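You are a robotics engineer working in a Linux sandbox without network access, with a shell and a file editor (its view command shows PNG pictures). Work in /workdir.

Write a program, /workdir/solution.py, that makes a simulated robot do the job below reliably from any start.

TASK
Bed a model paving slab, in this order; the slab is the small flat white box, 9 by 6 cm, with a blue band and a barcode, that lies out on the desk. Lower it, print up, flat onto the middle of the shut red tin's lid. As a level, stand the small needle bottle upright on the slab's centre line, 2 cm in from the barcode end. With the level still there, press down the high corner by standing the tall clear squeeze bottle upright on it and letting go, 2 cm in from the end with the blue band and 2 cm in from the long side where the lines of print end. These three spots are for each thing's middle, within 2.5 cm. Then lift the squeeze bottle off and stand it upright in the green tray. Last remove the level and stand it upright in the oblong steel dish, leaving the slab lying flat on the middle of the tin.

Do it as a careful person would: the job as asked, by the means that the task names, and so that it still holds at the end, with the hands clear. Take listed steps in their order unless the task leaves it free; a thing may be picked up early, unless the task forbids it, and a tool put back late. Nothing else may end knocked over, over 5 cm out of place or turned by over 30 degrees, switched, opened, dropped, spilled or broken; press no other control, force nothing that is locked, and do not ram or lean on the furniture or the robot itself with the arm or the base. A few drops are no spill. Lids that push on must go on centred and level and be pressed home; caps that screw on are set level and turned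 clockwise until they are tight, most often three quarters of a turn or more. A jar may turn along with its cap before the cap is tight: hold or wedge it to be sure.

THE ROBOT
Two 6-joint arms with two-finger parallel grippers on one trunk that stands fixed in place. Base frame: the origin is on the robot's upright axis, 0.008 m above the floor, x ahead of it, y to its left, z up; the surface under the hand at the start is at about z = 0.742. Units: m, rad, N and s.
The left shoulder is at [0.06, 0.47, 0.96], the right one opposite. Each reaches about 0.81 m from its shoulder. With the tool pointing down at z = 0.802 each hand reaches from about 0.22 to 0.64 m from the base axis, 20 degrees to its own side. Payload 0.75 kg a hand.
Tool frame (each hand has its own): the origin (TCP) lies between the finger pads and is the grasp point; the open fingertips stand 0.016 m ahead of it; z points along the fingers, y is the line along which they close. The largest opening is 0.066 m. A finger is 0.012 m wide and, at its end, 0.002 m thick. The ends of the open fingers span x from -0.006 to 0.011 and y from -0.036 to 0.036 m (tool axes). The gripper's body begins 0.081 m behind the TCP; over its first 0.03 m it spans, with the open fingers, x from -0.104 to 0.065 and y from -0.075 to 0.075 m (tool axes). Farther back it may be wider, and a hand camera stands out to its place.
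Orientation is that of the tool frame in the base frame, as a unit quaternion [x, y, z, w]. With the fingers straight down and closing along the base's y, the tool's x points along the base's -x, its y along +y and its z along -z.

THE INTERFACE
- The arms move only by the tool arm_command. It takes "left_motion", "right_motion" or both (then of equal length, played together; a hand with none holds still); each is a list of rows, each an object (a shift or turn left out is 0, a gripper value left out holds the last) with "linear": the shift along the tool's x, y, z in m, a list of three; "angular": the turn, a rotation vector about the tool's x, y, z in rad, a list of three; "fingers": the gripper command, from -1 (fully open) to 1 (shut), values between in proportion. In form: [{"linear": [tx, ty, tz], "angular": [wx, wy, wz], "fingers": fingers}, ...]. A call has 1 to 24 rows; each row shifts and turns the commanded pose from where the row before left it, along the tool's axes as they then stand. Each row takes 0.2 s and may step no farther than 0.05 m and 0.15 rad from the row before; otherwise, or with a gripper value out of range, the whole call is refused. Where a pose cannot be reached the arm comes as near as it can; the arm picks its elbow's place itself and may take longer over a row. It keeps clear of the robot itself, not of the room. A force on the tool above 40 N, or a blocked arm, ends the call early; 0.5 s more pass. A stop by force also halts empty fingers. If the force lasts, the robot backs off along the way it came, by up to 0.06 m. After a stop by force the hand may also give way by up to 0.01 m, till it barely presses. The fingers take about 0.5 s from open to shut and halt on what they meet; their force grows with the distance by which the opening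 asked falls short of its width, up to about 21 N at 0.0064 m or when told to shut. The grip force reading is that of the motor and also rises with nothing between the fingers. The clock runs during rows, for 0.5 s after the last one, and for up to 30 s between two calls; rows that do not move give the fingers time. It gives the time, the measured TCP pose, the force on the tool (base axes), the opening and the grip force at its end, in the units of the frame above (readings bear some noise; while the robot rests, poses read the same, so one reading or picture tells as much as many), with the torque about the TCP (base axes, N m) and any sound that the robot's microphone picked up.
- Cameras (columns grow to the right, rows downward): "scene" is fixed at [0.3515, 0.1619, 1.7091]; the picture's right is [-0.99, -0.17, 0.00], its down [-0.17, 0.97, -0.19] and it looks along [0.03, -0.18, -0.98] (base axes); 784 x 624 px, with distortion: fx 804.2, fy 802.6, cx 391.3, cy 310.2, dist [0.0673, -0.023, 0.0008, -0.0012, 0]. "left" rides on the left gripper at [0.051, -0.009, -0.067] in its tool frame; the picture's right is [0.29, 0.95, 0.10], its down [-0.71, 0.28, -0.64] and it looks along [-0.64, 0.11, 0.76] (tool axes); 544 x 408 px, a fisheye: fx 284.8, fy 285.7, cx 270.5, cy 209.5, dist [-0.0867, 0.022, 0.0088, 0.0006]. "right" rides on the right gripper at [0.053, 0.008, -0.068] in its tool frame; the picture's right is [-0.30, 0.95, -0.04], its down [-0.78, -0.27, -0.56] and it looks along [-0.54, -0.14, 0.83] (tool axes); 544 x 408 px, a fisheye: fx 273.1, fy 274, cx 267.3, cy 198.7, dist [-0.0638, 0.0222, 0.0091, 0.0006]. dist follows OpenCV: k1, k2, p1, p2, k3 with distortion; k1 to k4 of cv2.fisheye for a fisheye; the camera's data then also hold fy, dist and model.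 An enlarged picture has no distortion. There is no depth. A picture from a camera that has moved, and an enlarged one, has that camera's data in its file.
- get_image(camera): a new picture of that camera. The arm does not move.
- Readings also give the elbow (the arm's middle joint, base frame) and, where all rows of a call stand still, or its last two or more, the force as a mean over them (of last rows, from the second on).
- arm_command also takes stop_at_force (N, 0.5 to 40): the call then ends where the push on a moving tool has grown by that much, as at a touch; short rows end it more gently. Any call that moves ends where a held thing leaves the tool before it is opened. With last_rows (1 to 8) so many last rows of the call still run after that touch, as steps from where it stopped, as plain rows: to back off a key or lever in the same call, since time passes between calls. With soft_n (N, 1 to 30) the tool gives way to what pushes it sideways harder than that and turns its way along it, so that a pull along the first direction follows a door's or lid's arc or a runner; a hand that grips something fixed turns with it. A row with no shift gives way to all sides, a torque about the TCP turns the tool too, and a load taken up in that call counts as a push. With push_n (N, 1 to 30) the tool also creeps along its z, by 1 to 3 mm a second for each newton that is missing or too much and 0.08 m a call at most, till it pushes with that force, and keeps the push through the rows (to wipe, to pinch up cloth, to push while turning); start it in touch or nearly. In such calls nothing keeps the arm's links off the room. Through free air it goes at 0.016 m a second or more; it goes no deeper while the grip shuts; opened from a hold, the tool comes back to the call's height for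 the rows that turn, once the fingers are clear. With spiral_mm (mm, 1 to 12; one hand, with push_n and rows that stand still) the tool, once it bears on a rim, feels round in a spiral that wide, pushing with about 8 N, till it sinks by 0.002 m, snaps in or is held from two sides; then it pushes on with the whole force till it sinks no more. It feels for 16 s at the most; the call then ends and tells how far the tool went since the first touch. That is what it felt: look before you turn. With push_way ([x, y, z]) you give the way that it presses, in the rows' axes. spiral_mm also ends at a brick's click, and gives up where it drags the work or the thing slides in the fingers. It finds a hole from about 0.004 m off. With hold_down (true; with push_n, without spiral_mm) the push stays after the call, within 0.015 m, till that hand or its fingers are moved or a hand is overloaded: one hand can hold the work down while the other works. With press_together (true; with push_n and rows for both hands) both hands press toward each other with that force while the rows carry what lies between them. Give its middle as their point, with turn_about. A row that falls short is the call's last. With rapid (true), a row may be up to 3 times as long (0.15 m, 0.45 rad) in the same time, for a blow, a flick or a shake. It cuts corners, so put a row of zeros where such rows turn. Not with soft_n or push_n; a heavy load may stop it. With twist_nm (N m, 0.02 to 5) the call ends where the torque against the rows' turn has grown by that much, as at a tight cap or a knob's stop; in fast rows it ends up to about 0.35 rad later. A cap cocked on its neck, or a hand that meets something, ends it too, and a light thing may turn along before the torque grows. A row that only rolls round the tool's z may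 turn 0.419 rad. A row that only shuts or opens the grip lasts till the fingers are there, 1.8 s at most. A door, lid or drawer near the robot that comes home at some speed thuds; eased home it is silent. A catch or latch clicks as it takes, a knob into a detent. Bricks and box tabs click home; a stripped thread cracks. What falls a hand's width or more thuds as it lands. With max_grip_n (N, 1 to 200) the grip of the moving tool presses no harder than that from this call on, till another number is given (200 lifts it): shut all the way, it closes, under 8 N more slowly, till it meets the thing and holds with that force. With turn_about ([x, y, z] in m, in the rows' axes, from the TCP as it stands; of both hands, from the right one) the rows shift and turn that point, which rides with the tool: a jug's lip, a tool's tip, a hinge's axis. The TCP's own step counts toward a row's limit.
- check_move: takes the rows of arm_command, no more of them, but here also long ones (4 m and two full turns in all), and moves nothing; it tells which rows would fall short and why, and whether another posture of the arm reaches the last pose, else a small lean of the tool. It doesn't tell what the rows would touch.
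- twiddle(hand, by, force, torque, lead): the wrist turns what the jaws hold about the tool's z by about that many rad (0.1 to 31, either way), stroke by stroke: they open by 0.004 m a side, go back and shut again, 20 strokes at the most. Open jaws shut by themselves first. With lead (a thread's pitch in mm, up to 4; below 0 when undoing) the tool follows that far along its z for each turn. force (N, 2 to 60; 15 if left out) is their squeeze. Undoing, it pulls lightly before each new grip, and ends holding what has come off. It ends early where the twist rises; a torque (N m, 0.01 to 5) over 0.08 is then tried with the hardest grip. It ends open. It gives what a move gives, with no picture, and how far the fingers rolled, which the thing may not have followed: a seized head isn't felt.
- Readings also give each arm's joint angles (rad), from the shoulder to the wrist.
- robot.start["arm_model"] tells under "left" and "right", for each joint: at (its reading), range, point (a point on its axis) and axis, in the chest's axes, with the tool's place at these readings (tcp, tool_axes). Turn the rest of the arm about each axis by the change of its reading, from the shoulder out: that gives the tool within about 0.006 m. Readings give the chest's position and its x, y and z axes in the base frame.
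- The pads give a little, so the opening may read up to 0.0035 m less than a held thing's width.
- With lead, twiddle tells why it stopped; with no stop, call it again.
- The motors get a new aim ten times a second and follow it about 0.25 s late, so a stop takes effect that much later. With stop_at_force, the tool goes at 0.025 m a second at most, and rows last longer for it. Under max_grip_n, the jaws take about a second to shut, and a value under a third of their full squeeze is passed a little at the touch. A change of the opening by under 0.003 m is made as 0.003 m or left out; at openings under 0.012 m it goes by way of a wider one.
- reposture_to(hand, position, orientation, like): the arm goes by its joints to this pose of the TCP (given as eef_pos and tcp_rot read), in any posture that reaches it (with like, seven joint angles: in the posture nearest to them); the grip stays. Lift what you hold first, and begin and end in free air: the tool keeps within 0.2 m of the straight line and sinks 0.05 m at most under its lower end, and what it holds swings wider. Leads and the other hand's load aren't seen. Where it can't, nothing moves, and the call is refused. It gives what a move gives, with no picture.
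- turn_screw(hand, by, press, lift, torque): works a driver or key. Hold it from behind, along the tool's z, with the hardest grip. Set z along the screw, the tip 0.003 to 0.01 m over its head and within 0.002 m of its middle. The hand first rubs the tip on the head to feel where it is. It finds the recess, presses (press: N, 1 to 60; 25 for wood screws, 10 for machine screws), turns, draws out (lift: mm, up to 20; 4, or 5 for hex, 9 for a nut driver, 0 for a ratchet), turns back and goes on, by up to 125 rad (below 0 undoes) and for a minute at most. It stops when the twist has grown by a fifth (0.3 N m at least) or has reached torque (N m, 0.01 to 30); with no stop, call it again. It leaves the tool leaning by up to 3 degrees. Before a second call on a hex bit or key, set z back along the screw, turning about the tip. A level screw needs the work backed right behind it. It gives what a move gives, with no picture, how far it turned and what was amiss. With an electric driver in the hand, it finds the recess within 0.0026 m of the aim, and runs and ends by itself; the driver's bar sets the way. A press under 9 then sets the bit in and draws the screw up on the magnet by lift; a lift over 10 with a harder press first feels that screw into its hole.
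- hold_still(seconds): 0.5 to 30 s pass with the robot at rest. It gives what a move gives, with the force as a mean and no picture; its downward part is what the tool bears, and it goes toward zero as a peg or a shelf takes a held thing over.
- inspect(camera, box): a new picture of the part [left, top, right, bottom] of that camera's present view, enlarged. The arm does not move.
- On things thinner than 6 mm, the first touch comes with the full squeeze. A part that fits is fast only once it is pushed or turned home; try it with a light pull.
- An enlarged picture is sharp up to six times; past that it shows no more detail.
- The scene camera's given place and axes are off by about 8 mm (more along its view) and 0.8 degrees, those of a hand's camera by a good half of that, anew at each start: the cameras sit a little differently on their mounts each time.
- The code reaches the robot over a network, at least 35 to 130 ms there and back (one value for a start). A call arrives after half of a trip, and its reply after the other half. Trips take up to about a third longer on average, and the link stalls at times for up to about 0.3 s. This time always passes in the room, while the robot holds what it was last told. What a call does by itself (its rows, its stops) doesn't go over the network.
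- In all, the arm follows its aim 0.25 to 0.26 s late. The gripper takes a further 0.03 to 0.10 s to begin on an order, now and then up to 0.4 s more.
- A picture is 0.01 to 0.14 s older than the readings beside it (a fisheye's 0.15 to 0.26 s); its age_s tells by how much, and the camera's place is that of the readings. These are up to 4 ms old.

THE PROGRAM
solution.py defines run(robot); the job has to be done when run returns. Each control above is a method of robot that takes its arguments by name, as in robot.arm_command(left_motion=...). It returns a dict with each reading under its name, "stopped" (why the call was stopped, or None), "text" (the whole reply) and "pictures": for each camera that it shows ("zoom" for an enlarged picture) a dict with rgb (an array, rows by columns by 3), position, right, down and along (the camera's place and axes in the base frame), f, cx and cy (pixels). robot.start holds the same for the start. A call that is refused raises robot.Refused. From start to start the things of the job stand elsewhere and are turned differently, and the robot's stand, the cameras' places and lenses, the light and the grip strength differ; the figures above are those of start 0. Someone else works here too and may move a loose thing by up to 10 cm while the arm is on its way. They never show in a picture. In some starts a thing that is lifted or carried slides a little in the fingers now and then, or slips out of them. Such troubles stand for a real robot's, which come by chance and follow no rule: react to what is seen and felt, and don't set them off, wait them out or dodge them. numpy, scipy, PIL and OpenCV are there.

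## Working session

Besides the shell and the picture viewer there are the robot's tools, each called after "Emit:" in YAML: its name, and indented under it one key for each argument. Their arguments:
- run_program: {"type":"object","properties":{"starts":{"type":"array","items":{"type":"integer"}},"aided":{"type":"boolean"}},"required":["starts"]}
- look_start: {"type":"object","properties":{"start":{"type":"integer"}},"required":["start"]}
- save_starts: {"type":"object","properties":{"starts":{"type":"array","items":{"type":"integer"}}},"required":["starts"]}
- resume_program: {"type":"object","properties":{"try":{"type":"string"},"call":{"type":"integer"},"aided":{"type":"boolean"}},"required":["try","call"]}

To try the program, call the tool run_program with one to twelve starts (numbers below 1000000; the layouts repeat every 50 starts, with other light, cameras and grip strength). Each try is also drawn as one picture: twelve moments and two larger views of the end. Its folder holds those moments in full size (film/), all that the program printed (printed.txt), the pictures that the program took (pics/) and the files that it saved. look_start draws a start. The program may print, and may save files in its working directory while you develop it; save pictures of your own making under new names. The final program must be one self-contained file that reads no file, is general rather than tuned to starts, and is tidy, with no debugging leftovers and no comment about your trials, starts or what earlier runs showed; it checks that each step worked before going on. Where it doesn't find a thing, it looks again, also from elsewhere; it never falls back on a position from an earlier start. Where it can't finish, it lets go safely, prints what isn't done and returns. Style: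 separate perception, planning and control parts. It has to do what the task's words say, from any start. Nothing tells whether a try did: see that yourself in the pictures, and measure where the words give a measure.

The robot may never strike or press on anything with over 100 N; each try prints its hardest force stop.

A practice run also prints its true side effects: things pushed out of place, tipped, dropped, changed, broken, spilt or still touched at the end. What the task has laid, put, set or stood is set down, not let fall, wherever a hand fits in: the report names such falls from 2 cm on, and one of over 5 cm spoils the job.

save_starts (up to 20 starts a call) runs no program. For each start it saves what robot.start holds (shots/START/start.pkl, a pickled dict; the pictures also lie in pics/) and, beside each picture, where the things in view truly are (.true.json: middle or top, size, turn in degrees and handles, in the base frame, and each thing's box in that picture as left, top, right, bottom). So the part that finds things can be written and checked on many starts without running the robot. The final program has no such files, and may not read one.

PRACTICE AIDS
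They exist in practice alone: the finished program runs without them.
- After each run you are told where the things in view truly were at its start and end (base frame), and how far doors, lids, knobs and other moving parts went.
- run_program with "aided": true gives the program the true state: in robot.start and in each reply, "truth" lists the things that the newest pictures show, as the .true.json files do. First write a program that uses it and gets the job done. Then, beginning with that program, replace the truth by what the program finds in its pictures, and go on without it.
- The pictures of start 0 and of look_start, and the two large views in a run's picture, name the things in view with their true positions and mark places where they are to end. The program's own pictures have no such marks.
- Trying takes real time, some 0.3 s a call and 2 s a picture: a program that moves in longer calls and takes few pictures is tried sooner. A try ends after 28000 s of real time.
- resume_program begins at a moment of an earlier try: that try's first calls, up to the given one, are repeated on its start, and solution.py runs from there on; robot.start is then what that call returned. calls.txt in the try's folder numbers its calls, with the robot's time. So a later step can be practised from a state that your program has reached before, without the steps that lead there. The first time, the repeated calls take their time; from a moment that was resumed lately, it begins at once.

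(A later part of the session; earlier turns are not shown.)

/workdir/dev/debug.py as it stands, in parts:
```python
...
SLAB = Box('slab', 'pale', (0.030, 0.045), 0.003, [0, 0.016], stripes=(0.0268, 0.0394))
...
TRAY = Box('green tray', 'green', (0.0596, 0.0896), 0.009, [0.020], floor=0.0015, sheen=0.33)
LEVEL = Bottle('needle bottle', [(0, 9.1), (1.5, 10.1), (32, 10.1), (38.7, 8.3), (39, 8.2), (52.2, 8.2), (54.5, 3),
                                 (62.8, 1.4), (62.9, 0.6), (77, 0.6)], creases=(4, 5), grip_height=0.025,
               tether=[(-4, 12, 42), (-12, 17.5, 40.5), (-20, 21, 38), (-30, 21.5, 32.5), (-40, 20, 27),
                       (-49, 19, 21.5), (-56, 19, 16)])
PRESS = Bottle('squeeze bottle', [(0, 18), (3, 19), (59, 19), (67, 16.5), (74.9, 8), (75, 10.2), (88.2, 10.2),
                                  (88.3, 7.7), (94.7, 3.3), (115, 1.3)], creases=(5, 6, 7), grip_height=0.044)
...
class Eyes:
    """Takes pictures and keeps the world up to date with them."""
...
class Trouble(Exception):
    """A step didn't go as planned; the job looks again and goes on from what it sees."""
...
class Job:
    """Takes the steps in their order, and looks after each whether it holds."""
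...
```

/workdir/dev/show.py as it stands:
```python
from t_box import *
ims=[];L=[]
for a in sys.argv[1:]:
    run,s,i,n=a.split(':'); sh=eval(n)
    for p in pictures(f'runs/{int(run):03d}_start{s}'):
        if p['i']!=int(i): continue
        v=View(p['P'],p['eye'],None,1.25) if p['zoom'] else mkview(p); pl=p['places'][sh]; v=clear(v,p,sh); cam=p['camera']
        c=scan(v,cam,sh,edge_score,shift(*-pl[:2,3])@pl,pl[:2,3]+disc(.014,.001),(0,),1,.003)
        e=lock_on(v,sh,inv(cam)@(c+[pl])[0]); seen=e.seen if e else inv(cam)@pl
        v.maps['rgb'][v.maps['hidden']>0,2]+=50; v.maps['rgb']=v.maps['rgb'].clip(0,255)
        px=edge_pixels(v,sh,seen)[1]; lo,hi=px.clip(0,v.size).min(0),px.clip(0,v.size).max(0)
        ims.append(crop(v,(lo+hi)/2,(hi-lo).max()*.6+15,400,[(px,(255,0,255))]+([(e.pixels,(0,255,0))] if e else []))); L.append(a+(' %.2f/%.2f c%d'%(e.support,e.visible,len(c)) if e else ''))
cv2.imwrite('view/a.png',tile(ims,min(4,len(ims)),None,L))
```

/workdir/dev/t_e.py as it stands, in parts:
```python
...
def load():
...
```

Emit:
run_program:
  starts: [164,166,167,174,175,176,177,178,179,180,181,182]
  aided: true

```text
start 164: the program ran to its end; ended at 433 s after 222 calls; force stops 0; side effects: none; picture: runs/025_start164/film.png
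truly, at the start (base frame, m): boxed charge port middle [0.515, -0.019, 0.756], turned 101.0 degrees; red battery tin middle [0.467, 0.096, 0.766], turned 155.0 degrees; needle bottle middle [0.463, -0.242, 0.772], turned 105.0 degrees; squeeze bottle middle [0.419, 0.267, 0.791], turned -53.0 degrees; green ready tray top [0.628, 0.245, 0.75], turned 72.0 degrees; steel parts dish top [0.378, -0.152, 0.75], turned 73.0 degrees; nozzle cap middle [0.419, 0.267, 0.844], turned -53.0 degrees; needle cap middle [0.462, -0.217, 0.807], turned 105.0 degrees; steel parts dish middle [0.378, -0.152, 0.754], turned 73.0 degrees; battery tin lid middle [0.467, 0.098, 0.785], turned to -0.0 degrees (shut 0.0, open 100.0); black flex cable middle [0.629, -0.096, 0.764], turned 101.0 degrees; small parts bag middle [0.632, -0.095, 0.763], its own corners [[0.653, -0.137, 0.763], [0.66, -0.058, 0.763], [0.612, -0.053, 0.763], [0.605, -0.133, 0.763]], 100% lying open; black desk speaker middle [0.628, 0.076, 0.784], turned 40.0 degrees; green ready tray middle [0.628, 0.245, 0.758], turned 72.0 degrees; large box lid middle [0.678, -0.296, 0.824], turned to 103.9 degrees (shut 0.0, open 104.0); tablet screen middle [0.68, -0.117, 0.76], turned 89.0 degrees
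truly, at the end (base frame, m): boxed charge port middle [0.469, 0.096, 0.794], turned 116.0 degrees; red battery tin middle [0.467, 0.096, 0.766], turned 155.0 degrees; needle bottle middle [0.405, -0.149, 0.774], turned -151.0 degrees; squeeze bottle middle [0.63, 0.246, 0.793], turned -41.0 degrees; steel parts dish top [0.378, -0.152, 0.75], turned 73.0 degrees
truly, parts that move: battery tin lid turns from 0 (shut) to 100 (open) degrees: -0 at the start, -0 to -0 on the way, -0 at the end; large box lid turns from 0 (shut) to 104 (open) degrees: 103.9 at the start, 103.9 to 103.9 on the way, 103.9 at the end; small box lid turns from 0 (shut) to 104 (open) degrees: 103.9 at the start, 103.9 to 103.9 on the way, 103.9 at the end
Done.
calls 223 clock 432.5 cpu 39

start 166: the program ran to its end; ended at 335 s after 180 calls; force stops 0; side effects: none; picture: runs/025_start166/film.png
truly, at the start (base frame, m): boxed charge port middle [0.306, -0.064, 0.759], turned 92.0 degrees; red battery tin middle [0.309, 0.098, 0.769], turned 9.0 degrees; needle bottle middle [0.287, -0.289, 0.775], turned 90.0 degrees; squeeze bottle middle [0.401, 0.146, 0.794], turned 109.0 degrees; green ready tray top [0.547, 0.233, 0.753], turned 86.0 degrees; steel parts dish top [0.314, -0.182, 0.752], turned 96.0 degrees; nozzle cap middle [0.401, 0.146, 0.847], turned 109.0 degrees; battery tin lid middle [0.31, 0.096, 0.788], turned to -0.0 degrees (shut 0.0, open 100.0); needle cap middle [0.293, -0.265, 0.81], turned 90.0 degrees; steel parts dish middle [0.314, -0.182, 0.757], turned 96.0 degrees; black desk speaker middle [0.532, 0.063, 0.784], turned 93.0 degrees; black flex cable middle [0.543, -0.112, 0.767], turned 102.0 degrees; small parts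 bag middle [0.547, -0.11, 0.765], its own corners [[0.569, -0.152, 0.765], [0.573, -0.072, 0.765], [0.525, -0.069, 0.765], [0.521, -0.149, 0.765]], 100% lying open; large box lid middle [0.599, -0.309, 0.827], turned to 103.9 degrees (shut 0.0, open 104.0); green ready tray middle [0.547, 0.233, 0.761], turned 86.0 degrees; tablet screen middle [0.595, -0.13, 0.763], turned 90.0 degrees
truly, at the end (base frame, m): boxed charge port middle [0.315, 0.096, 0.797], turned 92.0 degrees; red battery tin middle [0.31, 0.098, 0.769], turned 9.0 degrees; needle bottle middle [0.288, -0.17, 0.777], turned -6.0 degrees; squeeze bottle middle [0.548, 0.233, 0.796], turned 47.0 degrees; green ready tray top [0.547, 0.233, 0.753], turned 86.0 degrees; steel parts dish top [0.314, -0.181, 0.752], turned 96.0 degrees; needle cap middle [0.312, -0.178, 0.812], turned -6.0 degrees; battery tin lid middle [0.31, 0.096, 0.788], turned to -0.0 degrees (shut 0.0, open 100.0); steel parts dish middle [0.314, -0.181, 0.757], turned 96.0 degrees
truly, parts that move: battery tin lid turns from 0 (shut) to 100 (open) degrees: -0 at the start, -0 to -0 on the way, -0 at the end; large box lid turns from 0 (shut) to 104 (open) degrees: 103.9 at the start, 103.9 to 103.9 on the way, 103.9 at the end; small box lid turns from 0 (shut) to 104 (open) degrees: 103.9 at the start, 103.9 to 103.9 on the way, 103.9 at the end
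Done.
calls 181 clock 334.7 cpu 28

start 167: the program ran to its end; ended at 418 s after 205 calls; force stops 0; side effects: none; picture: runs/025_start167/film.png
truly, at the start (base frame, m): boxed charge port middle [0.495, -0.123, 0.759], turned 93.0 degrees; red battery tin middle [0.485, 0.046, 0.769], turned 126.0 degrees; needle bottle middle [0.43, -0.273, 0.775], turned 74.0 degrees; squeeze bottle middle [0.383, 0.191, 0.794], turned 179.0 degrees; green ready tray top [0.636, 0.238, 0.753], turned 104.0 degrees; steel parts dish top [0.392, -0.14, 0.752], turned 84.0 degrees; nozzle cap middle [0.383, 0.191, 0.847], turned 179.0 degrees; needle cap middle [0.443, -0.251, 0.81], turned 74.0 degrees; steel parts dish middle [0.392, -0.14, 0.757], turned 84.0 degrees; battery tin lid middle [0.487, 0.047, 0.788], turned to -0.0 degrees (shut 0.0, open 100.0); black flex cable middle [0.636, -0.093, 0.767], turned 101.0 degrees; small parts bag middle [0.64, -0.092, 0.766], its own corners [[0.66, -0.134, 0.765], [0.667, -0.054, 0.765], [0.619, -0.05, 0.765], [0.612, -0.13, 0.765]], 100% lying open; large box lid middle [0.687, -0.292, 0.827], turned to 103.9 degrees (shut 0.0, open 104.0); black desk speaker middle [0.635, 0.082, 0.786], turned 83.0 degrees; tablet screen middle [0.688, -0.113, 0.763], turned 89.0 degrees; earpiece speaker middle [0.697, -0.124, 0.767], turned 67.0 degrees
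truly, at the end (base frame, m): boxed charge port middle [0.486, 0.045, 0.797], turned 101.0 degrees; red battery tin middle [0.486, 0.046, 0.769], turned 126.0 degrees; needle bottle middle [0.374, -0.122, 0.776], turned -28.0 degrees; squeeze bottle middle [0.635, 0.236, 0.796], turned -145.0 degrees; green ready tray top [0.636, 0.238, 0.753], turned 104.0 degrees; steel parts dish top [0.392, -0.14, 0.752], turned 84.0 degrees
truly, parts that move: battery tin lid turns from 0 (shut) to 100 (open) degrees: -0 at the start, -0 to -0 on the way, -0 at the end; large box lid turns from 0 (shut) to 104 (open) degrees: 103.9 at the start, 103.9 to 103.9 on the way, 103.9 at the end; small box lid turns from 0 (shut) to 104 (open) degrees: 103.9 at the start, 103.9 to 103.9 on the way, 103.9 at the end
Trouble: the squeeze bottle slid in the fingers.
Done.
calls 206 clock 417.3 cpu 35

start 174: the program ran to its end; ended at 440 s after 225 calls; force stops 0; side effects: none; picture: runs/025_start174/film.png
truly, at the start (base frame, m): boxed charge port middle [0.435, -0.016, 0.765], turned 95.0 degrees; red battery tin middle [0.375, 0.152, 0.775], turned 51.0 degrees; needle bottle middle [0.401, -0.168, 0.781], turned 88.0 degrees; squeeze bottle middle [0.376, 0.343, 0.8], turned -172.0 degrees; green ready tray top [0.57, 0.257, 0.759], turned 86.0 degrees; steel parts dish top [0.31, -0.145, 0.758], turned 103.0 degrees; needle cap middle [0.408, -0.144, 0.816], turned 88.0 degrees; steel parts dish middle [0.31, -0.145, 0.763], turned 103.0 degrees; battery tin lid middle [0.377, 0.15, 0.794], turned to -0.0 degrees (shut 0.0, open 100.0); nozzle cap middle [0.376, 0.343, 0.852], turned -172.0 degrees; black flex cable middle [0.546, -0.095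, 0.773], turned 99.0 degrees; small parts bag middle [0.549, -0.093, 0.771], its own corners [[0.568, -0.136, 0.771], [0.578, -0.057, 0.771], [0.53, -0.051, 0.771], [0.52, -0.13, 0.771]], 100% lying open; black desk speaker middle [0.554, 0.08, 0.791], turned 30.0 degrees; tablet screen middle [0.596, -0.116, 0.769], turned 87.0 degrees; earpiece speaker middle [0.606, -0.128, 0.773], turned 65.0 degrees; tablet housing middle [0.6, -0.118, 0.761], turned 87.0 degrees
truly, at the end (base frame, m): boxed charge port middle [0.376, 0.151, 0.803], turned 94.0 degrees; red battery tin middle [0.375, 0.152, 0.775], turned 51.0 degrees; needle bottle middle [0.335, -0.154, 0.782], turned -180.0 degrees; squeeze bottle middle [0.571, 0.257, 0.802], turned -158.0 degrees; steel parts dish top [0.31, -0.145, 0.758], turned 103.0 degrees; needle cap middle [0.311, -0.148, 0.817], turned -180.0 degrees; steel parts dish middle [0.31, -0.145, 0.763], turned 103.0 degrees; battery tin lid middle [0.377, 0.15, 0.794], turned to -0.0 degrees (shut 0.0, open 100.0)
truly, parts that move: battery tin lid turns from 0 (shut) to 100 (open) degrees: -0 at the start, -0 to -0 on the way, -0 at the end; large box lid turns from 0 (shut) to 104 (open) degrees: 103.9 at the start, 103.9 to 103.9 on the way, 103.9 at the end; small box lid turns from 0 (shut) to 104 (open) degrees: 103.9 at the start, 103.9 to 103.9 on the way, 103.9 at the end
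Trouble: the slab has moved.
Done.
calls 226 clock 439.5 cpu 39

start 175: the program ran to its end; ended at 351 s after 174 calls; force stops 0; side effects: none; picture: runs/025_start175/film.png
truly, at the start (base frame, m): boxed charge port middle [0.486, -0.012, 0.763], turned 105.0 degrees; red battery tin middle [0.328, 0.129, 0.773], turned 80.0 degrees; needle bottle middle [0.514, -0.14, 0.779], turned 104.0 degrees; squeeze bottle middle [0.399, 0.265, 0.798], turned -83.0 degrees; green ready tray top [0.608, 0.343, 0.757], turned 92.0 degrees; steel parts dish top [0.406, -0.086, 0.756], turned 109.0 degrees; nozzle cap middle [0.399, 0.265, 0.85], turned -83.0 degrees; battery tin lid middle [0.331, 0.128, 0.792], turned to -0.0 degrees (shut 0.0, open 100.0); steel parts dish middle [0.406, -0.086, 0.761], turned 109.0 degrees; needle cap middle [0.514, -0.115, 0.814], turned 104.0 degrees; black desk speaker middle [0.62, 0.167, 0.786], turned 116.0 degrees; green ready tray middle [0.608, 0.343, 0.765], turned 92.0 degrees
truly, at the end (base frame, m): boxed charge port middle [0.33, 0.13, 0.801], turned 113.0 degrees; red battery tin middle [0.328, 0.129, 0.773], turned 80.0 degrees; needle bottle middle [0.419, -0.108, 0.78], turned 133.0 degrees; squeeze bottle middle [0.609, 0.343, 0.8], turned -67.0 degrees; steel parts dish top [0.406, -0.086, 0.756], turned 109.0 degrees; battery tin lid middle [0.331, 0.128, 0.792], turned to -0.0 degrees (shut 0.0, open 100.0)
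truly, parts that move: battery tin lid turns from 0 (shut) to 100 (open) degrees: -0 at the start, -0 to -0 on the way, -0 at the end; large box lid turns from 0 (shut) to 104 (open) degrees: 103.9 at the start, 103.9 to 103.9 on the way, 103.9 at the end; small box lid turns from 0 (shut) to 104 (open) degrees: 103.9 at the start, 103.9 to 103.9 on the way, 103.9 at the end
Done.
calls 175 clock 350.4 cpu 33

start 176: the program ran to its end; ended at 351 s after 175 calls; force stops 0; side effects: none; picture: runs/025_start176/film.png
truly, at the start (base frame, m): boxed charge port middle [0.346, -0.029, 0.763], turned 74.0 degrees; red battery tin middle [0.509, 0.012, 0.773], turned -44.0 degrees; needle bottle middle [0.417, -0.243, 0.779], turned 78.0 degrees; squeeze bottle middle [0.392, 0.198, 0.798], turned -68.0 degrees; green ready tray top [0.668, 0.249, 0.757], turned 90.0 degrees; steel parts dish top [0.398, -0.129, 0.756], turned 81.0 degrees; nozzle cap middle [0.392, 0.198, 0.85], turned -68.0 degrees; needle cap middle [0.428, -0.22, 0.814], turned 78.0 degrees; steel parts dish middle [0.398, -0.129, 0.761], turned 81.0 degrees; battery tin lid middle [0.508, 0.01, 0.792], turned to -0.0 degrees (shut 0.0, open 100.0); black flex cable middle [0.634, -0.097, 0.771], turned 98.0 degrees; small parts bag middle [0.638, -0.096, 0.77], its own corners [[0.656, -0.139, 0.77], [0.667, -0.06, 0.77], [0.62, -0.053, 0.769], [0.609, -0.133, 0.769]], 100% lying open; black desk speaker middle [0.65, 0.081, 0.79], turned 119.0 degrees; tablet screen middle [0.684, -0.12, 0.767], turned 86.0 degrees; earpiece speaker middle [0.694, -0.131, 0.771], turned 64.0 degrees; large box lid middle [0.674, -0.299, 0.831], turned to 103.9 degrees (shut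 0.0, open 104.0)
truly, at the end (base frame, m): boxed charge port middle [0.513, 0.009, 0.801], turned 74.0 degrees; red battery tin middle [0.509, 0.012, 0.773], turned -44.0 degrees; needle bottle middle [0.383, -0.106, 0.78], turned -39.0 degrees; squeeze bottle middle [0.669, 0.248, 0.8], turned -5.0 degrees; green ready tray top [0.668, 0.249, 0.757], turned 90.0 degrees; steel parts dish top [0.398, -0.129, 0.756], turned 81.0 degrees
truly, parts that move: battery tin lid turns from 0 (shut) to 100 (open) degrees: -0 at the start, -0 to -0 on the way, -0 at the end; large box lid turns from 0 (shut) to 104 (open) degrees: 103.9 at the start, 103.9 to 103.9 on the way, 103.9 at the end; small box lid turns from 0 (shut) to 104 (open) degrees: 103.9 at the start, 103.9 to 103.9 on the way, 103.9 at the end; warming plate dial turns from 0 (shut) to 270 (open) degrees: 0 at the start, 0 to 0 on the way, 0 at the end
Done.
calls 176 clock 350.0 cpu 30

start 177: the program ran to its end; ended at 511 s after 268 calls; force stops 0; side effects: none; picture: runs/025_start177/film.png
truly, at the start (base frame, m): boxed charge port middle [0.429, -0.04, 0.763], turned 115.0 degrees; red battery tin middle [0.475, 0.119, 0.773], turned 103.0 degrees; needle bottle middle [0.505, -0.196, 0.779], turned 101.0 degrees; squeeze bottle middle [0.399, 0.192, 0.798], turned -109.0 degrees; green ready tray top [0.59, 0.27, 0.757], turned 95.0 degrees; steel parts dish top [0.401, -0.165, 0.757], turned 112.0 degrees; nozzle cap middle [0.399, 0.192, 0.851], turned -109.0 degrees; battery tin lid middle [0.477, 0.119, 0.792], turned to -0.0 degrees (shut 0.0, open 100.0); steel parts dish middle [0.401, -0.165, 0.761], turned 112.0 degrees; black desk speaker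 middle [0.621, 0.106, 0.788], turned 101.0 degrees; needle cap middle [0.506, -0.171, 0.814], turned 101.0 degrees; green ready tray middle [0.59, 0.27, 0.765], turned 95.0 degrees; black flex cable middle [0.631, -0.072, 0.772], turned 108.0 degrees; small parts bag middle [0.635, -0.07, 0.771], its own corners [[0.66, -0.109, 0.77], [0.657, -0.029, 0.77], [0.609, -0.031, 0.77], [0.612, -0.111, 0.77]], 100% lying open
truly, at the end (base frame, m): boxed charge port middle [0.476, 0.117, 0.801], turned 114.0 degrees; red battery tin middle [0.475, 0.118, 0.773], turned 103.0 degrees; needle bottle middle [0.407, -0.187, 0.781], turned 116.0 degrees; squeeze bottle middle [0.592, 0.268, 0.8], turned -43.0 degrees; steel parts dish top [0.401, -0.165, 0.757], turned 112.0 degrees
truly, parts that move: battery tin lid turns from 0 (shut) to 100 (open) degrees: -0 at the start, -0 to -0 on the way, -0 at the end; large box lid turns from 0 (shut) to 104 (open) degrees: 103.9 at the start, 103.9 to 103.9 on the way, 103.9 at the end; small box lid turns from 0 (shut) to 104 (open) degrees: 103.9 at the start, 103.9 to 103.9 on the way, 103.9 at the end
Done.
calls 269 clock 510.8 cpu 45

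start 178: the program ran to its end; ended at 458 s after 239 calls; force stops 0; side effects: none; picture: runs/025_start178/film.png
truly, at the start (base frame, m): boxed charge port middle [0.49, -0.038, 0.762], turned 104.0 degrees; red battery tin middle [0.409, 0.191, 0.772], turned 176.0 degrees; needle bottle middle [0.524, -0.147, 0.778], turned 95.0 degrees; squeeze bottle middle [0.324, 0.297, 0.797], turned 105.0 degrees; green ready tray top [0.625, 0.292, 0.756], turned 106.0 degrees; steel parts dish top [0.404, -0.112, 0.755], turned 83.0 degrees; nozzle cap middle [0.324, 0.297, 0.849], turned 105.0 degrees; battery tin lid middle [0.409, 0.193, 0.791], turned to -0.0 degrees (shut 0.0, open 100.0); steel parts dish middle [0.404, -0.112, 0.76], turned 83.0 degrees; needle cap middle [0.528, -0.122, 0.813], turned 95.0 degrees; black desk speaker middle [0.626, 0.13, 0.787], turned 82.0 degrees; green ready tray middle [0.625, 0.292, 0.764], turned 106.0 degrees
truly, at the end (base frame, m): boxed charge port middle [0.411, 0.189, 0.8], turned 104.0 degrees; red battery tin middle [0.409, 0.191, 0.772], turned 176.0 degrees; needle bottle middle [0.43, -0.121, 0.779], turned -179.0 degrees; squeeze bottle middle [0.625, 0.289, 0.799], turned 113.0 degrees; steel parts dish top [0.404, -0.112, 0.755], turned 83.0 degrees
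truly, parts that move: battery tin lid turns from 0 (shut) to 100 (open) degrees: -0 at the start, -0 to -0 on the way, -0 at the end; large box lid turns from 0 (shut) to 104 (open) degrees: 103.9 at the start, 103.9 to 103.9 on the way, 103.9 at the end; small box lid turns from 0 (shut) to 104 (open) degrees: 103.9 at the start, 103.9 to 103.9 on the way, 103.9 at the end
Done.
calls 240 clock 457.7 cpu 38

start 179: the program ran to its end; ended at 421 s after 207 calls; force stops 0; side effects: none; picture: runs/025_start179/film.png
truly, at the start (base frame, m): boxed charge port middle [0.421, 0.034, 0.759], turned 98.0 degrees; red battery tin middle [0.495, 0.137, 0.769], turned 93.0 degrees; needle bottle middle [0.524, -0.251, 0.775], turned 84.0 degrees; squeeze bottle middle [0.361, 0.202, 0.794], turned 136.0 degrees; green ready tray top [0.616, 0.308, 0.753], turned 85.0 degrees; steel parts dish top [0.396, -0.095, 0.752], turned 89.0 degrees; nozzle cap middle [0.361, 0.202, 0.846], turned 136.0 degrees; steel parts dish middle [0.396, -0.095, 0.757], turned 89.0 degrees; battery tin lid middle [0.497, 0.137, 0.788], turned to -0.0 degrees (shut 0.0, open 100.0); needle cap middle [0.533, -0.228, 0.81], turned 84.0 degrees; black desk speaker middle [0.631, 0.149, 0.785], turned 86.0 degrees; green ready tray middle [0.616, 0.308, 0.761], turned 85.0 degrees
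truly, at the end (base frame, m): boxed charge port middle [0.501, 0.133, 0.797], turned 98.0 degrees; red battery tin middle [0.495, 0.137, 0.769], turned 93.0 degrees; needle bottle middle [0.404, -0.123, 0.776], turned 124.0 degrees; squeeze bottle middle [0.618, 0.307, 0.796], turned 149.0 degrees; green ready tray top [0.616, 0.308, 0.753], turned 85.0 degrees; steel parts dish top [0.396, -0.095, 0.752], turned 89.0 degrees
truly, parts that move: battery tin lid turns from 0 (shut) to 100 (open) degrees: -0 at the start, -0 to -0 on the way, -0 at the end; large box lid turns from 0 (shut) to 104 (open) degrees: 103.9 at the start, 103.9 to 103.9 on the way, 103.9 at the end; small box lid turns from 0 (shut) to 104 (open) degrees: 103.9 at the start, 103.9 to 103.9 on the way, 103.9 at the end
Done.
calls 208 clock 420.5 cpu 36

start 180: the program ran to its end; ended at 348 s after 174 calls; force stops 0; side effects: none; picture: runs/025_start180/film.png
truly, at the start (base frame, m): boxed charge port middle [0.45, -0.089, 0.761], turned 99.0 degrees; red battery tin middle [0.418, 0.045, 0.771], turned -51.0 degrees; needle bottle middle [0.479, -0.169, 0.777], turned 91.0 degrees; squeeze bottle middle [0.495, 0.159, 0.796], turned 18.0 degrees; green ready tray top [0.633, 0.208, 0.755], turned 81.0 degrees; steel parts dish top [0.381, -0.184, 0.755], turned 75.0 degrees; battery tin lid middle [0.416, 0.044, 0.79], turned to -0.0 degrees (shut 0.0, open 100.0); nozzle cap middle [0.495, 0.159, 0.849], turned 18.0 degrees; steel parts dish middle [0.381, -0.184, 0.759], turned 75.0 degrees; needle cap middle [0.485, -0.145, 0.812], turned 91.0 degrees; black desk speaker middle [0.631, 0.029, 0.806], turned 116.0 degrees; black flex cable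 middle [0.612, -0.141, 0.769], turned 98.0 degrees; small parts bag middle [0.616, -0.14, 0.768], its own corners [[0.634, -0.183, 0.768], [0.645, -0.103, 0.768], [0.597, -0.097, 0.768], [0.587, -0.176, 0.768]], 100% lying open; green ready tray middle [0.633, 0.208, 0.763], turned 81.0 degrees; tablet screen middle [0.663, -0.163, 0.765], turned 86.0 degrees; earpiece speaker middle [0.672, -0.175, 0.769], turned 65.0 degrees
truly, at the end (base frame, m): boxed charge port middle [0.423, 0.047, 0.799], turned 107.0 degrees; red battery tin middle [0.418, 0.045, 0.771], turned -51.0 degrees; needle bottle middle [0.389, -0.156, 0.779], turned -90.0 degrees; squeeze bottle middle [0.608, 0.212, 0.798], turned 34.0 degrees; green ready tray top [0.633, 0.208, 0.755], turned 81.0 degrees; steel parts dish top [0.381, -0.184, 0.755], turned 75.0 degrees; needle cap middle [0.383, -0.181, 0.814], turned -90.0 degrees
truly, parts that move: battery tin lid turns from 0 (shut) to 100 (open) degrees: -0 at the start, -0 to -0 on the way, -0 at the end; large box lid turns from 0 (shut) to 104 (open) degrees: 103.9 at the start, 103.9 to 103.9 on the way, 103.9 at the end
Done.
calls 175 clock 347.4 cpu 31

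start 181: the program ran to its end; ended at 367 s after 176 calls; force stops 0; side effects: none; picture: runs/025_start181/film.png
truly, at the start (base frame, m): boxed charge port middle [0.546, 0.697, 0.767], turned 131.0 degrees; red battery tin middle [0.439, 0.766, 0.777], turned -61.0 degrees; needle bottle middle [0.65, 0.558, 0.783], turned 139.0 degrees; squeeze bottle middle [0.293, 0.918, 0.802], turned -67.0 degrees; green ready tray top [0.442, 1.038, 0.761], turned 134.0 degrees; steel parts dish top [0.498, 0.593, 0.76], turned 140.0 degrees; nozzle cap middle [0.293, 0.918, 0.854], turned -67.0 degrees; battery tin lid middle [0.437, 0.765, 0.796], turned to -0.0 degrees (shut 0.0, open 100.0)
truly, at the end (base frame, m): boxed charge port middle [0.442, 0.768, 0.805], turned 131.0 degrees; red battery tin middle [0.439, 0.766, 0.777], turned -61.0 degrees; needle bottle middle [0.495, 0.57, 0.784], turned 95.0 degrees; squeeze bottle middle [0.421, 1.017, 0.804], turned -23.0 degrees; green ready tray top [0.442, 1.038, 0.761], turned 134.0 degrees; steel parts dish top [0.498, 0.593, 0.76], turned 140.0 degrees
truly, parts that move: battery tin lid turns from 0 (shut) to 100 (open) degrees: -0 at the start, -0 to -0 on the way, -0 at the end; large box lid turns from 0 (shut) to 104 (open) degrees: 103.9 at the start, 103.9 to 103.9 on the way, 103.9 at the end; small box lid turns from 0 (shut) to 104 (open) degrees: 103.9 at the start, 103.9 to 103.9 on the way, 103.9 at the end
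Done.
calls 177 clock 365.9 cpu 29

start 182: the program ran to its end; ended at 412 s after 210 calls; force stops 0; side effects: none; picture: runs/025_start182/film.png
truly, at the start (base frame, m): boxed charge port middle [0.45, -0.055, 0.754], turned 98.0 degrees; red battery tin middle [0.441, 0.093, 0.764], turned 51.0 degrees; needle bottle middle [0.402, -0.245, 0.77], turned 86.0 degrees; squeeze bottle middle [0.444, 0.211, 0.789], turned -145.0 degrees; green ready tray top [0.626, 0.243, 0.748], turned 84.0 degrees; steel parts dish top [0.366, -0.141, 0.748], turned 84.0 degrees; nozzle cap middle [0.444, 0.211, 0.842], turned -145.0 degrees; battery tin lid middle [0.442, 0.092, 0.783], turned to -0.0 degrees (shut 0.0, open 100.0); needle cap middle [0.409, -0.221, 0.805], turned 86.0 degrees; steel parts dish middle [0.366, -0.141, 0.752], turned 84.0 degrees; black desk speaker middle [0.634, 0.076, 0.78], turned 78.0 degrees; green ready tray middle [0.626, 0.243, 0.756], turned 84.0 degrees
truly, at the end (base frame, m): boxed charge port middle [0.438, 0.094, 0.792], turned 105.0 degrees; red battery tin middle [0.441, 0.093, 0.764], turned 51.0 degrees; needle bottle middle [0.377, -0.167, 0.772], turned 128.0 degrees; squeeze bottle middle [0.628, 0.243, 0.791], turned -141.0 degrees; green ready tray top [0.626, 0.243, 0.748], turned 84.0 degrees; steel parts dish top [0.367, -0.142, 0.748], turned 84.0 degrees; needle cap middle [0.366, -0.144, 0.807], turned 128.0 degrees
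truly, parts that move: battery tin lid turns from 0 (shut) to 100 (open) degrees: -0 at the start, -0 to -0 on the way, -0 at the end; large box lid turns from 0 (shut) to 104 (open) degrees: 103.9 at the start, 103.9 to 103.9 on the way, 103.9 at the end; small box lid turns from 0 (shut) to 104 (open) degrees: 103.9 at the start, 103.9 to 103.9 on the way, 103.9 at the end
Trouble: the squeeze bottle slid in the fingers.
Done.
calls 211 clock 410.8 cpu 37
```

```bash
cd /workdir && OMP_NUM_THREADS=1 python dev/t_steps.py 25; cat dev/t_steps.py | head -40; grep -h "held" runs/025_*/trace.txt | awk '{gsub(/[\[\],]/,""); if ($4=="NOT" || $4*$4+$5*$5+$6*$6>16) print}'; grep -n "SOUND\|STOPPED" runs/025*/trace.txt | cut -c1-150; cat build.sh dev/hook_drop.py
```

```text
025_start164  slab/level/press off [-2. -1.] [-2. -1.] [-1. -0.] picks 6 maxtilt [0, 7, 1] []
025_start166  slab/level/press off [ 5. -3.] [1. 1.] [-1. -0.] picks 5 maxtilt [5, 13, 1] []
025_start167  slab/level/press off [-1.  1.] [-0. -1.] [-5.  2.] picks 6 maxtilt [1, 25, 1] []
025_start174  slab/level/press off [-0. -1.] [-2. -2.] [-1. -2.] picks 7 maxtilt [0, 2, 0] ['TROUBLE the slab has moved']
025_start175  slab/level/press off [ 1. -2.] [ 1. -1.] [-0.  0.] picks 5 maxtilt [1, 1, 1] []
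025_start176  slab/level/press off [5. 1.] [0. 3.] [-2. -1.] picks 5 maxtilt [0, 22, 3] []
025_start177  slab/level/press off [-1. -1.] [-0. -0.] [-1. -0.] picks 8 maxtilt [1, 1, 1] []
025_start178  slab/level/press off [-2.  2.] [-1. -0.] [-1. -0.] picks 7 maxtilt [1, 3, 5] []
025_start179  slab/level/press off [-4. -6.] [-0.  1.] [-1.  2.] picks 6 maxtilt [1, 4, 1] []
025_start180  slab/level/press off [2. 5.] [-2. -2.] [-1.  2.] picks 5 maxtilt [1, 19, 1] []
025_start181  slab/level/press off [-0.  4.] [-0.  0.] [-0. -0.] picks 5 maxtilt [0, 1, 2] []
025_start182  slab/level/press off [-1.  3.] [ 0. -1.] [-2. -0.] picks 6 maxtilt [6, 30, 1] []
import pickle,sys,glob,numpy as np
np.set_printoptions(precision=0,suppress=True,linewidth=170)
def rel(a,b):
    y=np.radians(b['yaw']); d=np.subtract(a['centre'],b['centre'])*1000
    return np.array([np.cos(y)*d[0]+np.sin(y)*d[1],-np.sin(y)*d[0]+np.cos(y)*d[1],d[2]])
for d in sorted(sum([glob.glob(f'runs/{int(a):03d}_*') for a in sys.argv[1:]],[])):
    try: L=pickle.load(open(d+'/log.pkl','rb'))
    except Exception: continue
    T={}; out=None; tilt={}
    for i,(n,k,r) in enumerate(L):
        for t in r.get('truth') or []:
            if 'centre' in t: T[t['name']]=t; tilt[t['name']]=max(tilt.get(t['name'],0),t.get('tilt',0))
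        if n in('get_image','inspect') and k.get('camera')=='scene' and all(x in T for x in ('needle cap','nozzle cap','boxed charge port')):
            s=T['boxed charge port']; a=rel(T['needle cap'],s); b=rel(T['nozzle cap'],s)
            if np.hypot(*b[:2])<60 and b[2]>95: out=(rel(s,T['red battery tin'])[:2],a[:2]-[0,-25],b[:2]-[10,25])
    ev=[l.split(None,2)[2][:60].strip() for l in open(d+'/trace.txt') if 'TROUBLE' in l or 'SOUND' in l or 'STOPPED' in l]
    print(d[5:].ljust(13),'slab/level/press off',*(out or ['NONE']),'picks',open(d+'/trace.txt').read().count('PICK'),'maxtilt',[tilt.get(x) for x in ('boxed charge port','needle cap','nozzle cap')],ev)
    del L
140  259.3   held 0.2 0.1 4.7
166  310.2   held 3.4 -0.1 6.1
131  264.7   held 9.2 0.8 24.4
 71  136.4   held 0.1 0.1 6.8
163  332.0   held 1.5 -0.2 5.4
 35   69.4   held 4.0 0.2 5.4
 66  140.5   held 2.3 -0.0 3.3
103  209.3   held 0.4 0.3 14.4
196  385.4   held 3.9 0.5 6.6
#!/bin/bash
cd /workdir; cat src/[1-9]*.py > dev/clean.py; cat dev/clean.py dev/tail.py > dev/debug.py
if [ "$1" = final ]; then cp dev/clean.py solution.py; elif [ "$1" != dry ]; then cp dev/debug.py solution.py; fi
python -c "import ast;ast.parse(open('/workdir/dev/debug.py').read())"
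_hv, _DROPPED = Job.hover, set()
def _hover(j, arm, place):
    if arm.load in DROP and arm.load not in _DROPPED:
        _DROPPED.add(arm.load)
        up, across, down = j.planner().route(arm, shift(z=0.035) @ place @ inv(arm.held))
        arm.travel([up, across[:SHARE]], 0.025)
        arm.set_fingers(arm.opening + 0.004); arm.set_fingers(0)
        raise Trouble('test drop ' + arm.load.name)
    _hv(j, arm, place)
Job.hover = _hover
```

```bash
cd /workdir && cat > dev/hook_blind.py <<'E'
_se, _lw, _FAILS = Eyes.search, Job.lower, Counter()
Eyes.search = lambda e, v, sh, sp: False if v.eye == 'scene' and sh in (SLAB, LEVEL, PRESS, TRAY) else _se(e, v, sh, sp)
def _lower(j, arm, place):
    _FAILS[arm.load] += 1
    if _FAILS[arm.load] <= 3: raise Trouble('test ' + arm.load.name)
    _lw(j, arm, place)
Job.lower = _lower
E
cat dev/debug.py dev/hook_blind.py > solution.py
```

```text
(no output)
```

Emit:
run_program:
  starts: [183,184,185,186]
  aided: true

```text
start 183: the program ran to its end; ended at 1024 s after 513 calls; force stops 0; side effects: none; picture: runs/026_start183/film.png
truly, at the start (base frame, m): boxed charge port middle [0.45, 0.642, 0.766], turned 152.0 degrees; red battery tin middle [0.386, 0.776, 0.776], turned -49.0 degrees; needle bottle middle [0.624, 0.53, 0.782], turned 149.0 degrees; squeeze bottle middle [0.199, 0.802, 0.801], turned 90.0 degrees; green ready tray top [0.38, 0.995, 0.76], turned 136.0 degrees; steel parts dish top [0.527, 0.566, 0.76], turned 146.0 degrees; steel parts dish middle [0.527, 0.566, 0.764], turned 146.0 degrees
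truly, at the end (base frame, m): boxed charge port middle [0.389, 0.778, 0.804], turned 145.0 degrees; red battery tin middle [0.386, 0.776, 0.776], turned -49.0 degrees; needle bottle middle [0.548, 0.576, 0.784], turned -142.0 degrees; squeeze bottle middle [0.381, 0.995, 0.803], turned 63.0 degrees; green ready tray top [0.38, 0.995, 0.76], turned 136.0 degrees; steel parts dish top [0.527, 0.566, 0.76], turned 146.0 degrees
truly, parts that move: battery tin lid turns from 0 (shut) to 100 (open) degrees: -0 at the start, -0 to -0 on the way, -0 at the end; large box lid turns from 0 (shut) to 104 (open) degrees: 103.9 at the start, 103.9 to 103.9 on the way, 103.9 at the end; small box lid turns from 0 (shut) to 104 (open) degrees: 103.9 at the start, 103.9 to 103.9 on the way, 103.9 at the end
Trouble: test slab.
Trouble: test slab.
Trouble: test slab.
Trouble: test needle bottle.
Trouble: test needle bottle.
Trouble: test needle bottle.
Trouble: test squeeze bottle.
Trouble: test squeeze bottle.
Trouble: test squeeze bottle.
Done.
calls 514 clock 1023.2 cpu 318

start 184: the program ran to its end; ended at 937 s after 459 calls; force stops 0; side effects: none; picture: runs/026_start184/film.png
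truly, at the start (base frame, m): boxed charge port middle [0.509, -0.024, 0.761], turned 72.0 degrees; red battery tin middle [0.401, 0.08, 0.771], turned 99.0 degrees; needle bottle middle [0.429, -0.248, 0.777], turned 81.0 degrees; squeeze bottle middle [0.358, 0.21, 0.796], turned -127.0 degrees; green ready tray top [0.614, 0.281, 0.755], turned 86.0 degrees; steel parts dish top [0.363, -0.112, 0.755], turned 106.0 degrees; nozzle cap middle [0.358, 0.21, 0.849], turned -127.0 degrees; needle cap middle [0.439, -0.225, 0.812], turned 81.0 degrees; steel parts dish middle [0.363, -0.112, 0.759], turned 106.0 degrees; battery tin lid middle [0.404, 0.08, 0.79], turned to -0.0 degrees (shut 0.0, open 100.0); black flex cable middle [0.613, -0.057, 0.77], turned 101.0 degrees; small parts bag middle [0.616, -0.056, 0.769], its own corners [[0.637, -0.098, 0.768], [0.644, -0.018, 0.768], [0.596, -0.014, 0.768], [0.589, -0.094, 0.768]], 100% lying open; large box lid middle [0.663, -0.256, 0.829], turned to 103.9 degrees (shut 0.0, open 104.0); tablet screen middle [0.664, -0.077, 0.766], turned 89.0 degrees; earpiece speaker middle [0.674, -0.088, 0.77], turned 67.0 degrees; black desk speaker middle [0.631, 0.114, 0.785], turned 135.0 degrees
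truly, at the end (base frame, m): boxed charge port middle [0.402, 0.079, 0.799], turned 72.0 degrees; red battery tin middle [0.402, 0.08, 0.771], turned 99.0 degrees; needle bottle middle [0.388, -0.118, 0.779], turned -175.0 degrees; squeeze bottle middle [0.616, 0.281, 0.798], turned -94.0 degrees; green ready tray top [0.614, 0.281, 0.755], turned 86.0 degrees; steel parts dish top [0.363, -0.112, 0.755], turned 106.0 degrees
truly, parts that move: battery tin lid turns from 0 (shut) to 100 (open) degrees: -0 at the start, -0 to -0 on the way, -0 at the end; large box lid turns from 0 (shut) to 104 (open) degrees: 103.9 at the start, 103.9 to 103.9 on the way, 103.9 at the end; small box lid turns from 0 (shut) to 104 (open) degrees: 103.9 at the start, 103.9 to 103.9 on the way, 103.9 at the end
Trouble: test slab.
Trouble: test slab.
Trouble: test slab.
Trouble: test needle bottle.
Trouble: test needle bottle.
Trouble: test needle bottle.
Trouble: test squeeze bottle.
Trouble: test squeeze bottle.
Trouble: test squeeze bottle.
Done.
calls 460 clock 936.5 cpu 205

start 185: the program ran to its end; ended at 879 s after 427 calls; force stops 0; side effects: none; picture: runs/026_start185/film.png
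truly, at the start (base frame, m): boxed charge port middle [0.483, -0.073, 0.757], turned 76.0 degrees; red battery tin middle [0.372, 0.077, 0.767], turned -34.0 degrees; needle bottle middle [0.379, -0.264, 0.773], turned 78.0 degrees; squeeze bottle middle [0.335, 0.191, 0.792], turned 65.0 degrees; green ready tray top [0.568, 0.274, 0.751], turned 97.0 degrees; steel parts dish top [0.367, -0.15, 0.751], turned 106.0 degrees; nozzle cap middle [0.335, 0.191, 0.845], turned 65.0 degrees; battery tin lid middle [0.37, 0.075, 0.786], turned to -0.0 degrees (shut 0.0, open 100.0); needle cap middle [0.39, -0.241, 0.808], turned 78.0 degrees; steel parts dish middle [0.367, -0.15, 0.755], turned 106.0 degrees; black desk speaker middle [0.597, 0.113, 0.78], turned 125.0 degrees; black flex cable middle [0.598, -0.063, 0.765], turned 106.0 degrees; small parts bag middle [0.602, -0.061, 0.764], its own corners [[0.626, -0.101, 0.764], [0.625, -0.021, 0.764], [0.577, -0.021, 0.764], [0.578, -0.101, 0.764]], 100% lying open; green ready tray middle [0.568, 0.274, 0.759], turned 97.0 degrees; large box lid middle [0.666, -0.256, 0.825], turned to 103.9 degrees (shut 0.0, open 104.0); tablet screen middle [0.651, -0.078, 0.761], turned 94.0 degrees
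truly, at the end (base frame, m): boxed charge port middle [0.375, 0.078, 0.795], turned 92.0 degrees; red battery tin middle [0.372, 0.077, 0.767], turned -34.0 degrees; needle bottle middle [0.384, -0.171, 0.775], turned 142.0 degrees; squeeze bottle middle [0.566, 0.272, 0.794], turned 81.0 degrees; green ready tray top [0.568, 0.274, 0.751], turned 97.0 degrees; steel parts dish top [0.367, -0.15, 0.751], turned 106.0 degrees; needle cap middle [0.369, -0.152, 0.81], turned 142.0 degrees
truly, parts that move: battery tin lid turns from 0 (shut) to 100 (open) degrees: -0 at the start, -0 to -0 on the way, -0 at the end; large box lid turns from 0 (shut) to 104 (open) degrees: 103.9 at the start, 103.9 to 103.9 on the way, 103.9 at the end; small box lid turns from 0 (shut) to 104 (open) degrees: 103.9 at the start, 103.9 to 103.9 on the way, 103.9 at the end
Trouble: test slab.
Trouble: test slab.
Trouble: test slab.
Trouble: test needle bottle.
Trouble: test needle bottle.
Trouble: test needle bottle.
Trouble: test squeeze bottle.
Trouble: test squeeze bottle.
Trouble: test squeeze bottle.
Done.
calls 428 clock 877.9 cpu 197

start 186: the program ran to its end; ended at 1223 s after 623 calls; force stops 0; side effects: none; picture: runs/026_start186/film.png
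truly, at the start (base frame, m): boxed charge port middle [0.453, -0.016, 0.765], turned 92.0 degrees; red battery tin middle [0.418, 0.126, 0.775], turned -83.0 degrees; needle bottle middle [0.547, -0.161, 0.781], turned 83.0 degrees; squeeze bottle middle [0.351, 0.326, 0.8], turned -178.0 degrees; green ready tray top [0.617, 0.295, 0.759], turned 114.0 degrees; steel parts dish top [0.406, -0.123, 0.758], turned 100.0 degrees; nozzle cap middle [0.351, 0.326, 0.852], turned -178.0 degrees; battery tin lid middle [0.416, 0.126, 0.794], turned to -0.0 degrees (shut 0.0, open 100.0); steel parts dish middle [0.406, -0.123, 0.763], turned 100.0 degrees; green ready tray middle [0.617, 0.295, 0.767], turned 114.0 degrees; needle cap middle [0.556, -0.137, 0.816], turned 83.0 degrees; black desk speaker middle [0.63, 0.136, 0.788], turned 131.0 degrees; screen warming plate middle [0.613, 0.505, 0.789], turned 95.0 degrees; black flex cable middle [0.64, -0.038, 0.773], turned 107.0 degrees; small parts bag middle [0.643, -0.036, 0.772], its own corners [[0.668, -0.076, 0.772], [0.666, 0.004, 0.772], [0.618, 0.003, 0.772], [0.62, -0.077, 0.771]], 100% lying open; glass solvent dish middle [0.733, 0.21, 0.769], turned 138.0 degrees
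truly, at the end (base frame, m): boxed charge port middle [0.42, 0.124, 0.803], turned 85.0 degrees; red battery tin middle [0.418, 0.126, 0.775], turned -83.0 degrees; needle bottle middle [0.43, -0.114, 0.782], turned -141.0 degrees; squeeze bottle middle [0.618, 0.295, 0.802], turned -165.0 degrees; green ready tray top [0.617, 0.295, 0.759], turned 114.0 degrees; steel parts dish top [0.406, -0.123, 0.758], turned 100.0 degrees
truly, parts that move: battery tin lid turns from 0 (shut) to 100 (open) degrees: -0 at the start, -0 to -0 on the way, -0 at the end; large box lid turns from 0 (shut) to 104 (open) degrees: 103.9 at the start, 103.9 to 103.9 on the way, 103.9 at the end; small box lid turns from 0 (shut) to 104 (open) degrees: 103.9 at the start, 103.9 to 103.9 on the way, 103.9 at the end; warming plate dial turns from 0 (shut) to 270 (open) degrees: 0 at the start, 0 to 0 on the way, 0 at the end
Trouble: test slab.
Trouble: test slab.
Trouble: test slab.
Trouble: the slab has moved.
Trouble: test needle bottle.
Trouble: test needle bottle.
Trouble: test needle bottle.
Trouble: test squeeze bottle.
Trouble: test squeeze bottle.
Trouble: test squeeze bottle.
Done.
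calls 624 clock 1222.1 cpu 404
```

```bash
cd /workdir && ./build.sh; OMP_NUM_THREADS=1 python dev/t_steps.py 26 | cut -c1-110; for s in 183 186; do grep "ADOPT\|missing \['" runs/026_start$s/trace.txt | sed -E 's/desk.*//; s/ +/ /g' | cut -c1-90; done
```

```text
026_start183  slab/level/press off [0. 4.] [-0. -2.] [ 1. -0.] picks 8 maxtilt [4, 1, 1] ['TROUBLE test slab',
026_start184  slab/level/press off [-1.  0.] [0. 2.] [-2. -0.] picks 8 maxtilt [2, 31, 3] ['TROUBLE test slab'
026_start185  slab/level/press off [2. 3.] [ 0. -3.] [-3.  4.] picks 8 maxtilt [1, 23, 1] ['TROUBLE test slab'
026_start186  slab/level/press off [2. 2.] [-1. -1.] [-0. -1.] picks 10 maxtilt [1, 9, 4] ['TROUBLE test slab'
 6 15.1 ADOPT red tin [388.2, 772.6, 0.0] yaw 131
 7 15.1 ADOPT steel dish [532.1, 568.9, 0.0] yaw 146
 7 15.1 survey missing ['green tray', 'slab', 'squeeze bottle', 'needle bottle'] 
 8 15.1 survey missing ['green tray', 'slab', 'squeeze bottle', 'needle bottle'] 
 43 104.9 ADOPT green tray [373.1, 995.6, 0.0] yaw 136
 52 130.9 ADOPT slab [444.7, 641.8, 0.0] yaw 152
107 214.9 ADOPT squeeze bottle [400.8, 630.9, 19.0] yaw -28
132 283.3 ADOPT needle bottle [602.5, 550.3, 0.0] yaw 148
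173 358.7 survey missing ['squeeze bottle'] 
174 358.7 survey missing ['squeeze bottle'] 
207 402.9 ADOPT squeeze bottle [401.1, 631.3, 19.0] yaw -28
235 474.4 survey missing ['squeeze bottle'] 
236 474.4 survey missing ['squeeze bottle'] 
304 595.0 ADOPT squeeze bottle [191.7, 802.5, 0.0] yaw 0
 4 10.1 ADOPT red tin [420.8, 136.4, 0.0] yaw -83
 5 10.1 ADOPT steel dish [411.1, -112.6, 0.0] yaw 100
 5 10.1 survey missing ['green tray', 'slab', 'squeeze bottle', 'needle bottle'] 
 6 10.1 survey missing ['green tray', 'slab', 'squeeze bottle', 'needle bottle'] 
 49 132.1 ADOPT green tray [615.6, 298.6, 0.0] yaw 114
 54 147.5 ADOPT slab [454.2, -12.8, 0.0] yaw 93
140 313.0 ADOPT squeeze bottle [351.5, 328.1, 0.0] yaw 0
313 622.0 ADOPT needle bottle [558.2, -132.7, 0.0] yaw 84
364 730.6 ADOPT slab [370.8, 29.0, 0.0] yaw 92
```

```bash
cd /workdir && dev/tr 26 183 106 107 'go '; dev/tr 26 183 207 235 'go \|reach' | cut -c1-120 | head -20; OMP_NUM_THREADS=1 python dev/show.py 26:183:107:PRESS 26:183:304:PRESS && cp view/a.png view/c.png
```

```text
107 see left squ 0.70/0.50 S=-0
107 ADOPT squeeze bottle [400.8,630.9,19.0] yaw -28
207 see left squ 0.68/0.49 S=-0
207 ADOPT squeeze bottle [401.1,631.3,19.0] yaw -28
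207 TAKE red[-6,-2] ste[-6,0] gre[-6,-2] nee[-6,0] sla[-6,-1] squ[202,-171]
207 PLAN slab left cost 4.7 ('lean 10',[0.0,-21.4,20.2],'from',[445.2,642.4,0.0],'to',[379.9,774.5,38.0])
207 PICK red[-6,-2] ste[-6,0] gre[-6,-2] nee[-6,0] sla[-6,-1] squ[202,-171]
209 see left red 0.96/0.71 ste 1.00/0.61 sla 0.97/0.34 S=0
210 fingers (0.066,) 0.0635 [446.1,643.3,128.5]
212 see left red 0.83/0.61 ste 1.00/0.41 sla 0.97/0.34 S=1
214 see left red 0.76/0.50 ste 1.00/0.32 sla 1.00/0.34 S=6
217 fingers (0,) 0.0586 [453.1,660.3,18.4]
218 TRUE boxed charge port [0.447,0.643,0.793] yaw 152.0 tilt 0
219 held [1.1,0.5,0.4]
219 see left red 0.74/0.51 ste 1.00/0.29 S=6
219 PUT red[-6,-2] ste[-6,0] gre[-6,-2] nee[-6,0] squ[202,-171]
220 TRUE boxed charge port [0.386,0.774,0.839] yaw 144.0 tilt 0
221 held [0.2,0.1,-0.6]
221 see left red 1.00/0.22 gre 0.78/0.47 S=0
222 TRUE boxed charge port [0.387,0.776,0.815] yaw 145.0 tilt 0
223 TRUE boxed charge port [0.387,0.776,0.804] yaw 145.0 tilt 0
225 TRUE boxed charge port [0.388,0.778,0.804] yaw 145.0 tilt 0
```

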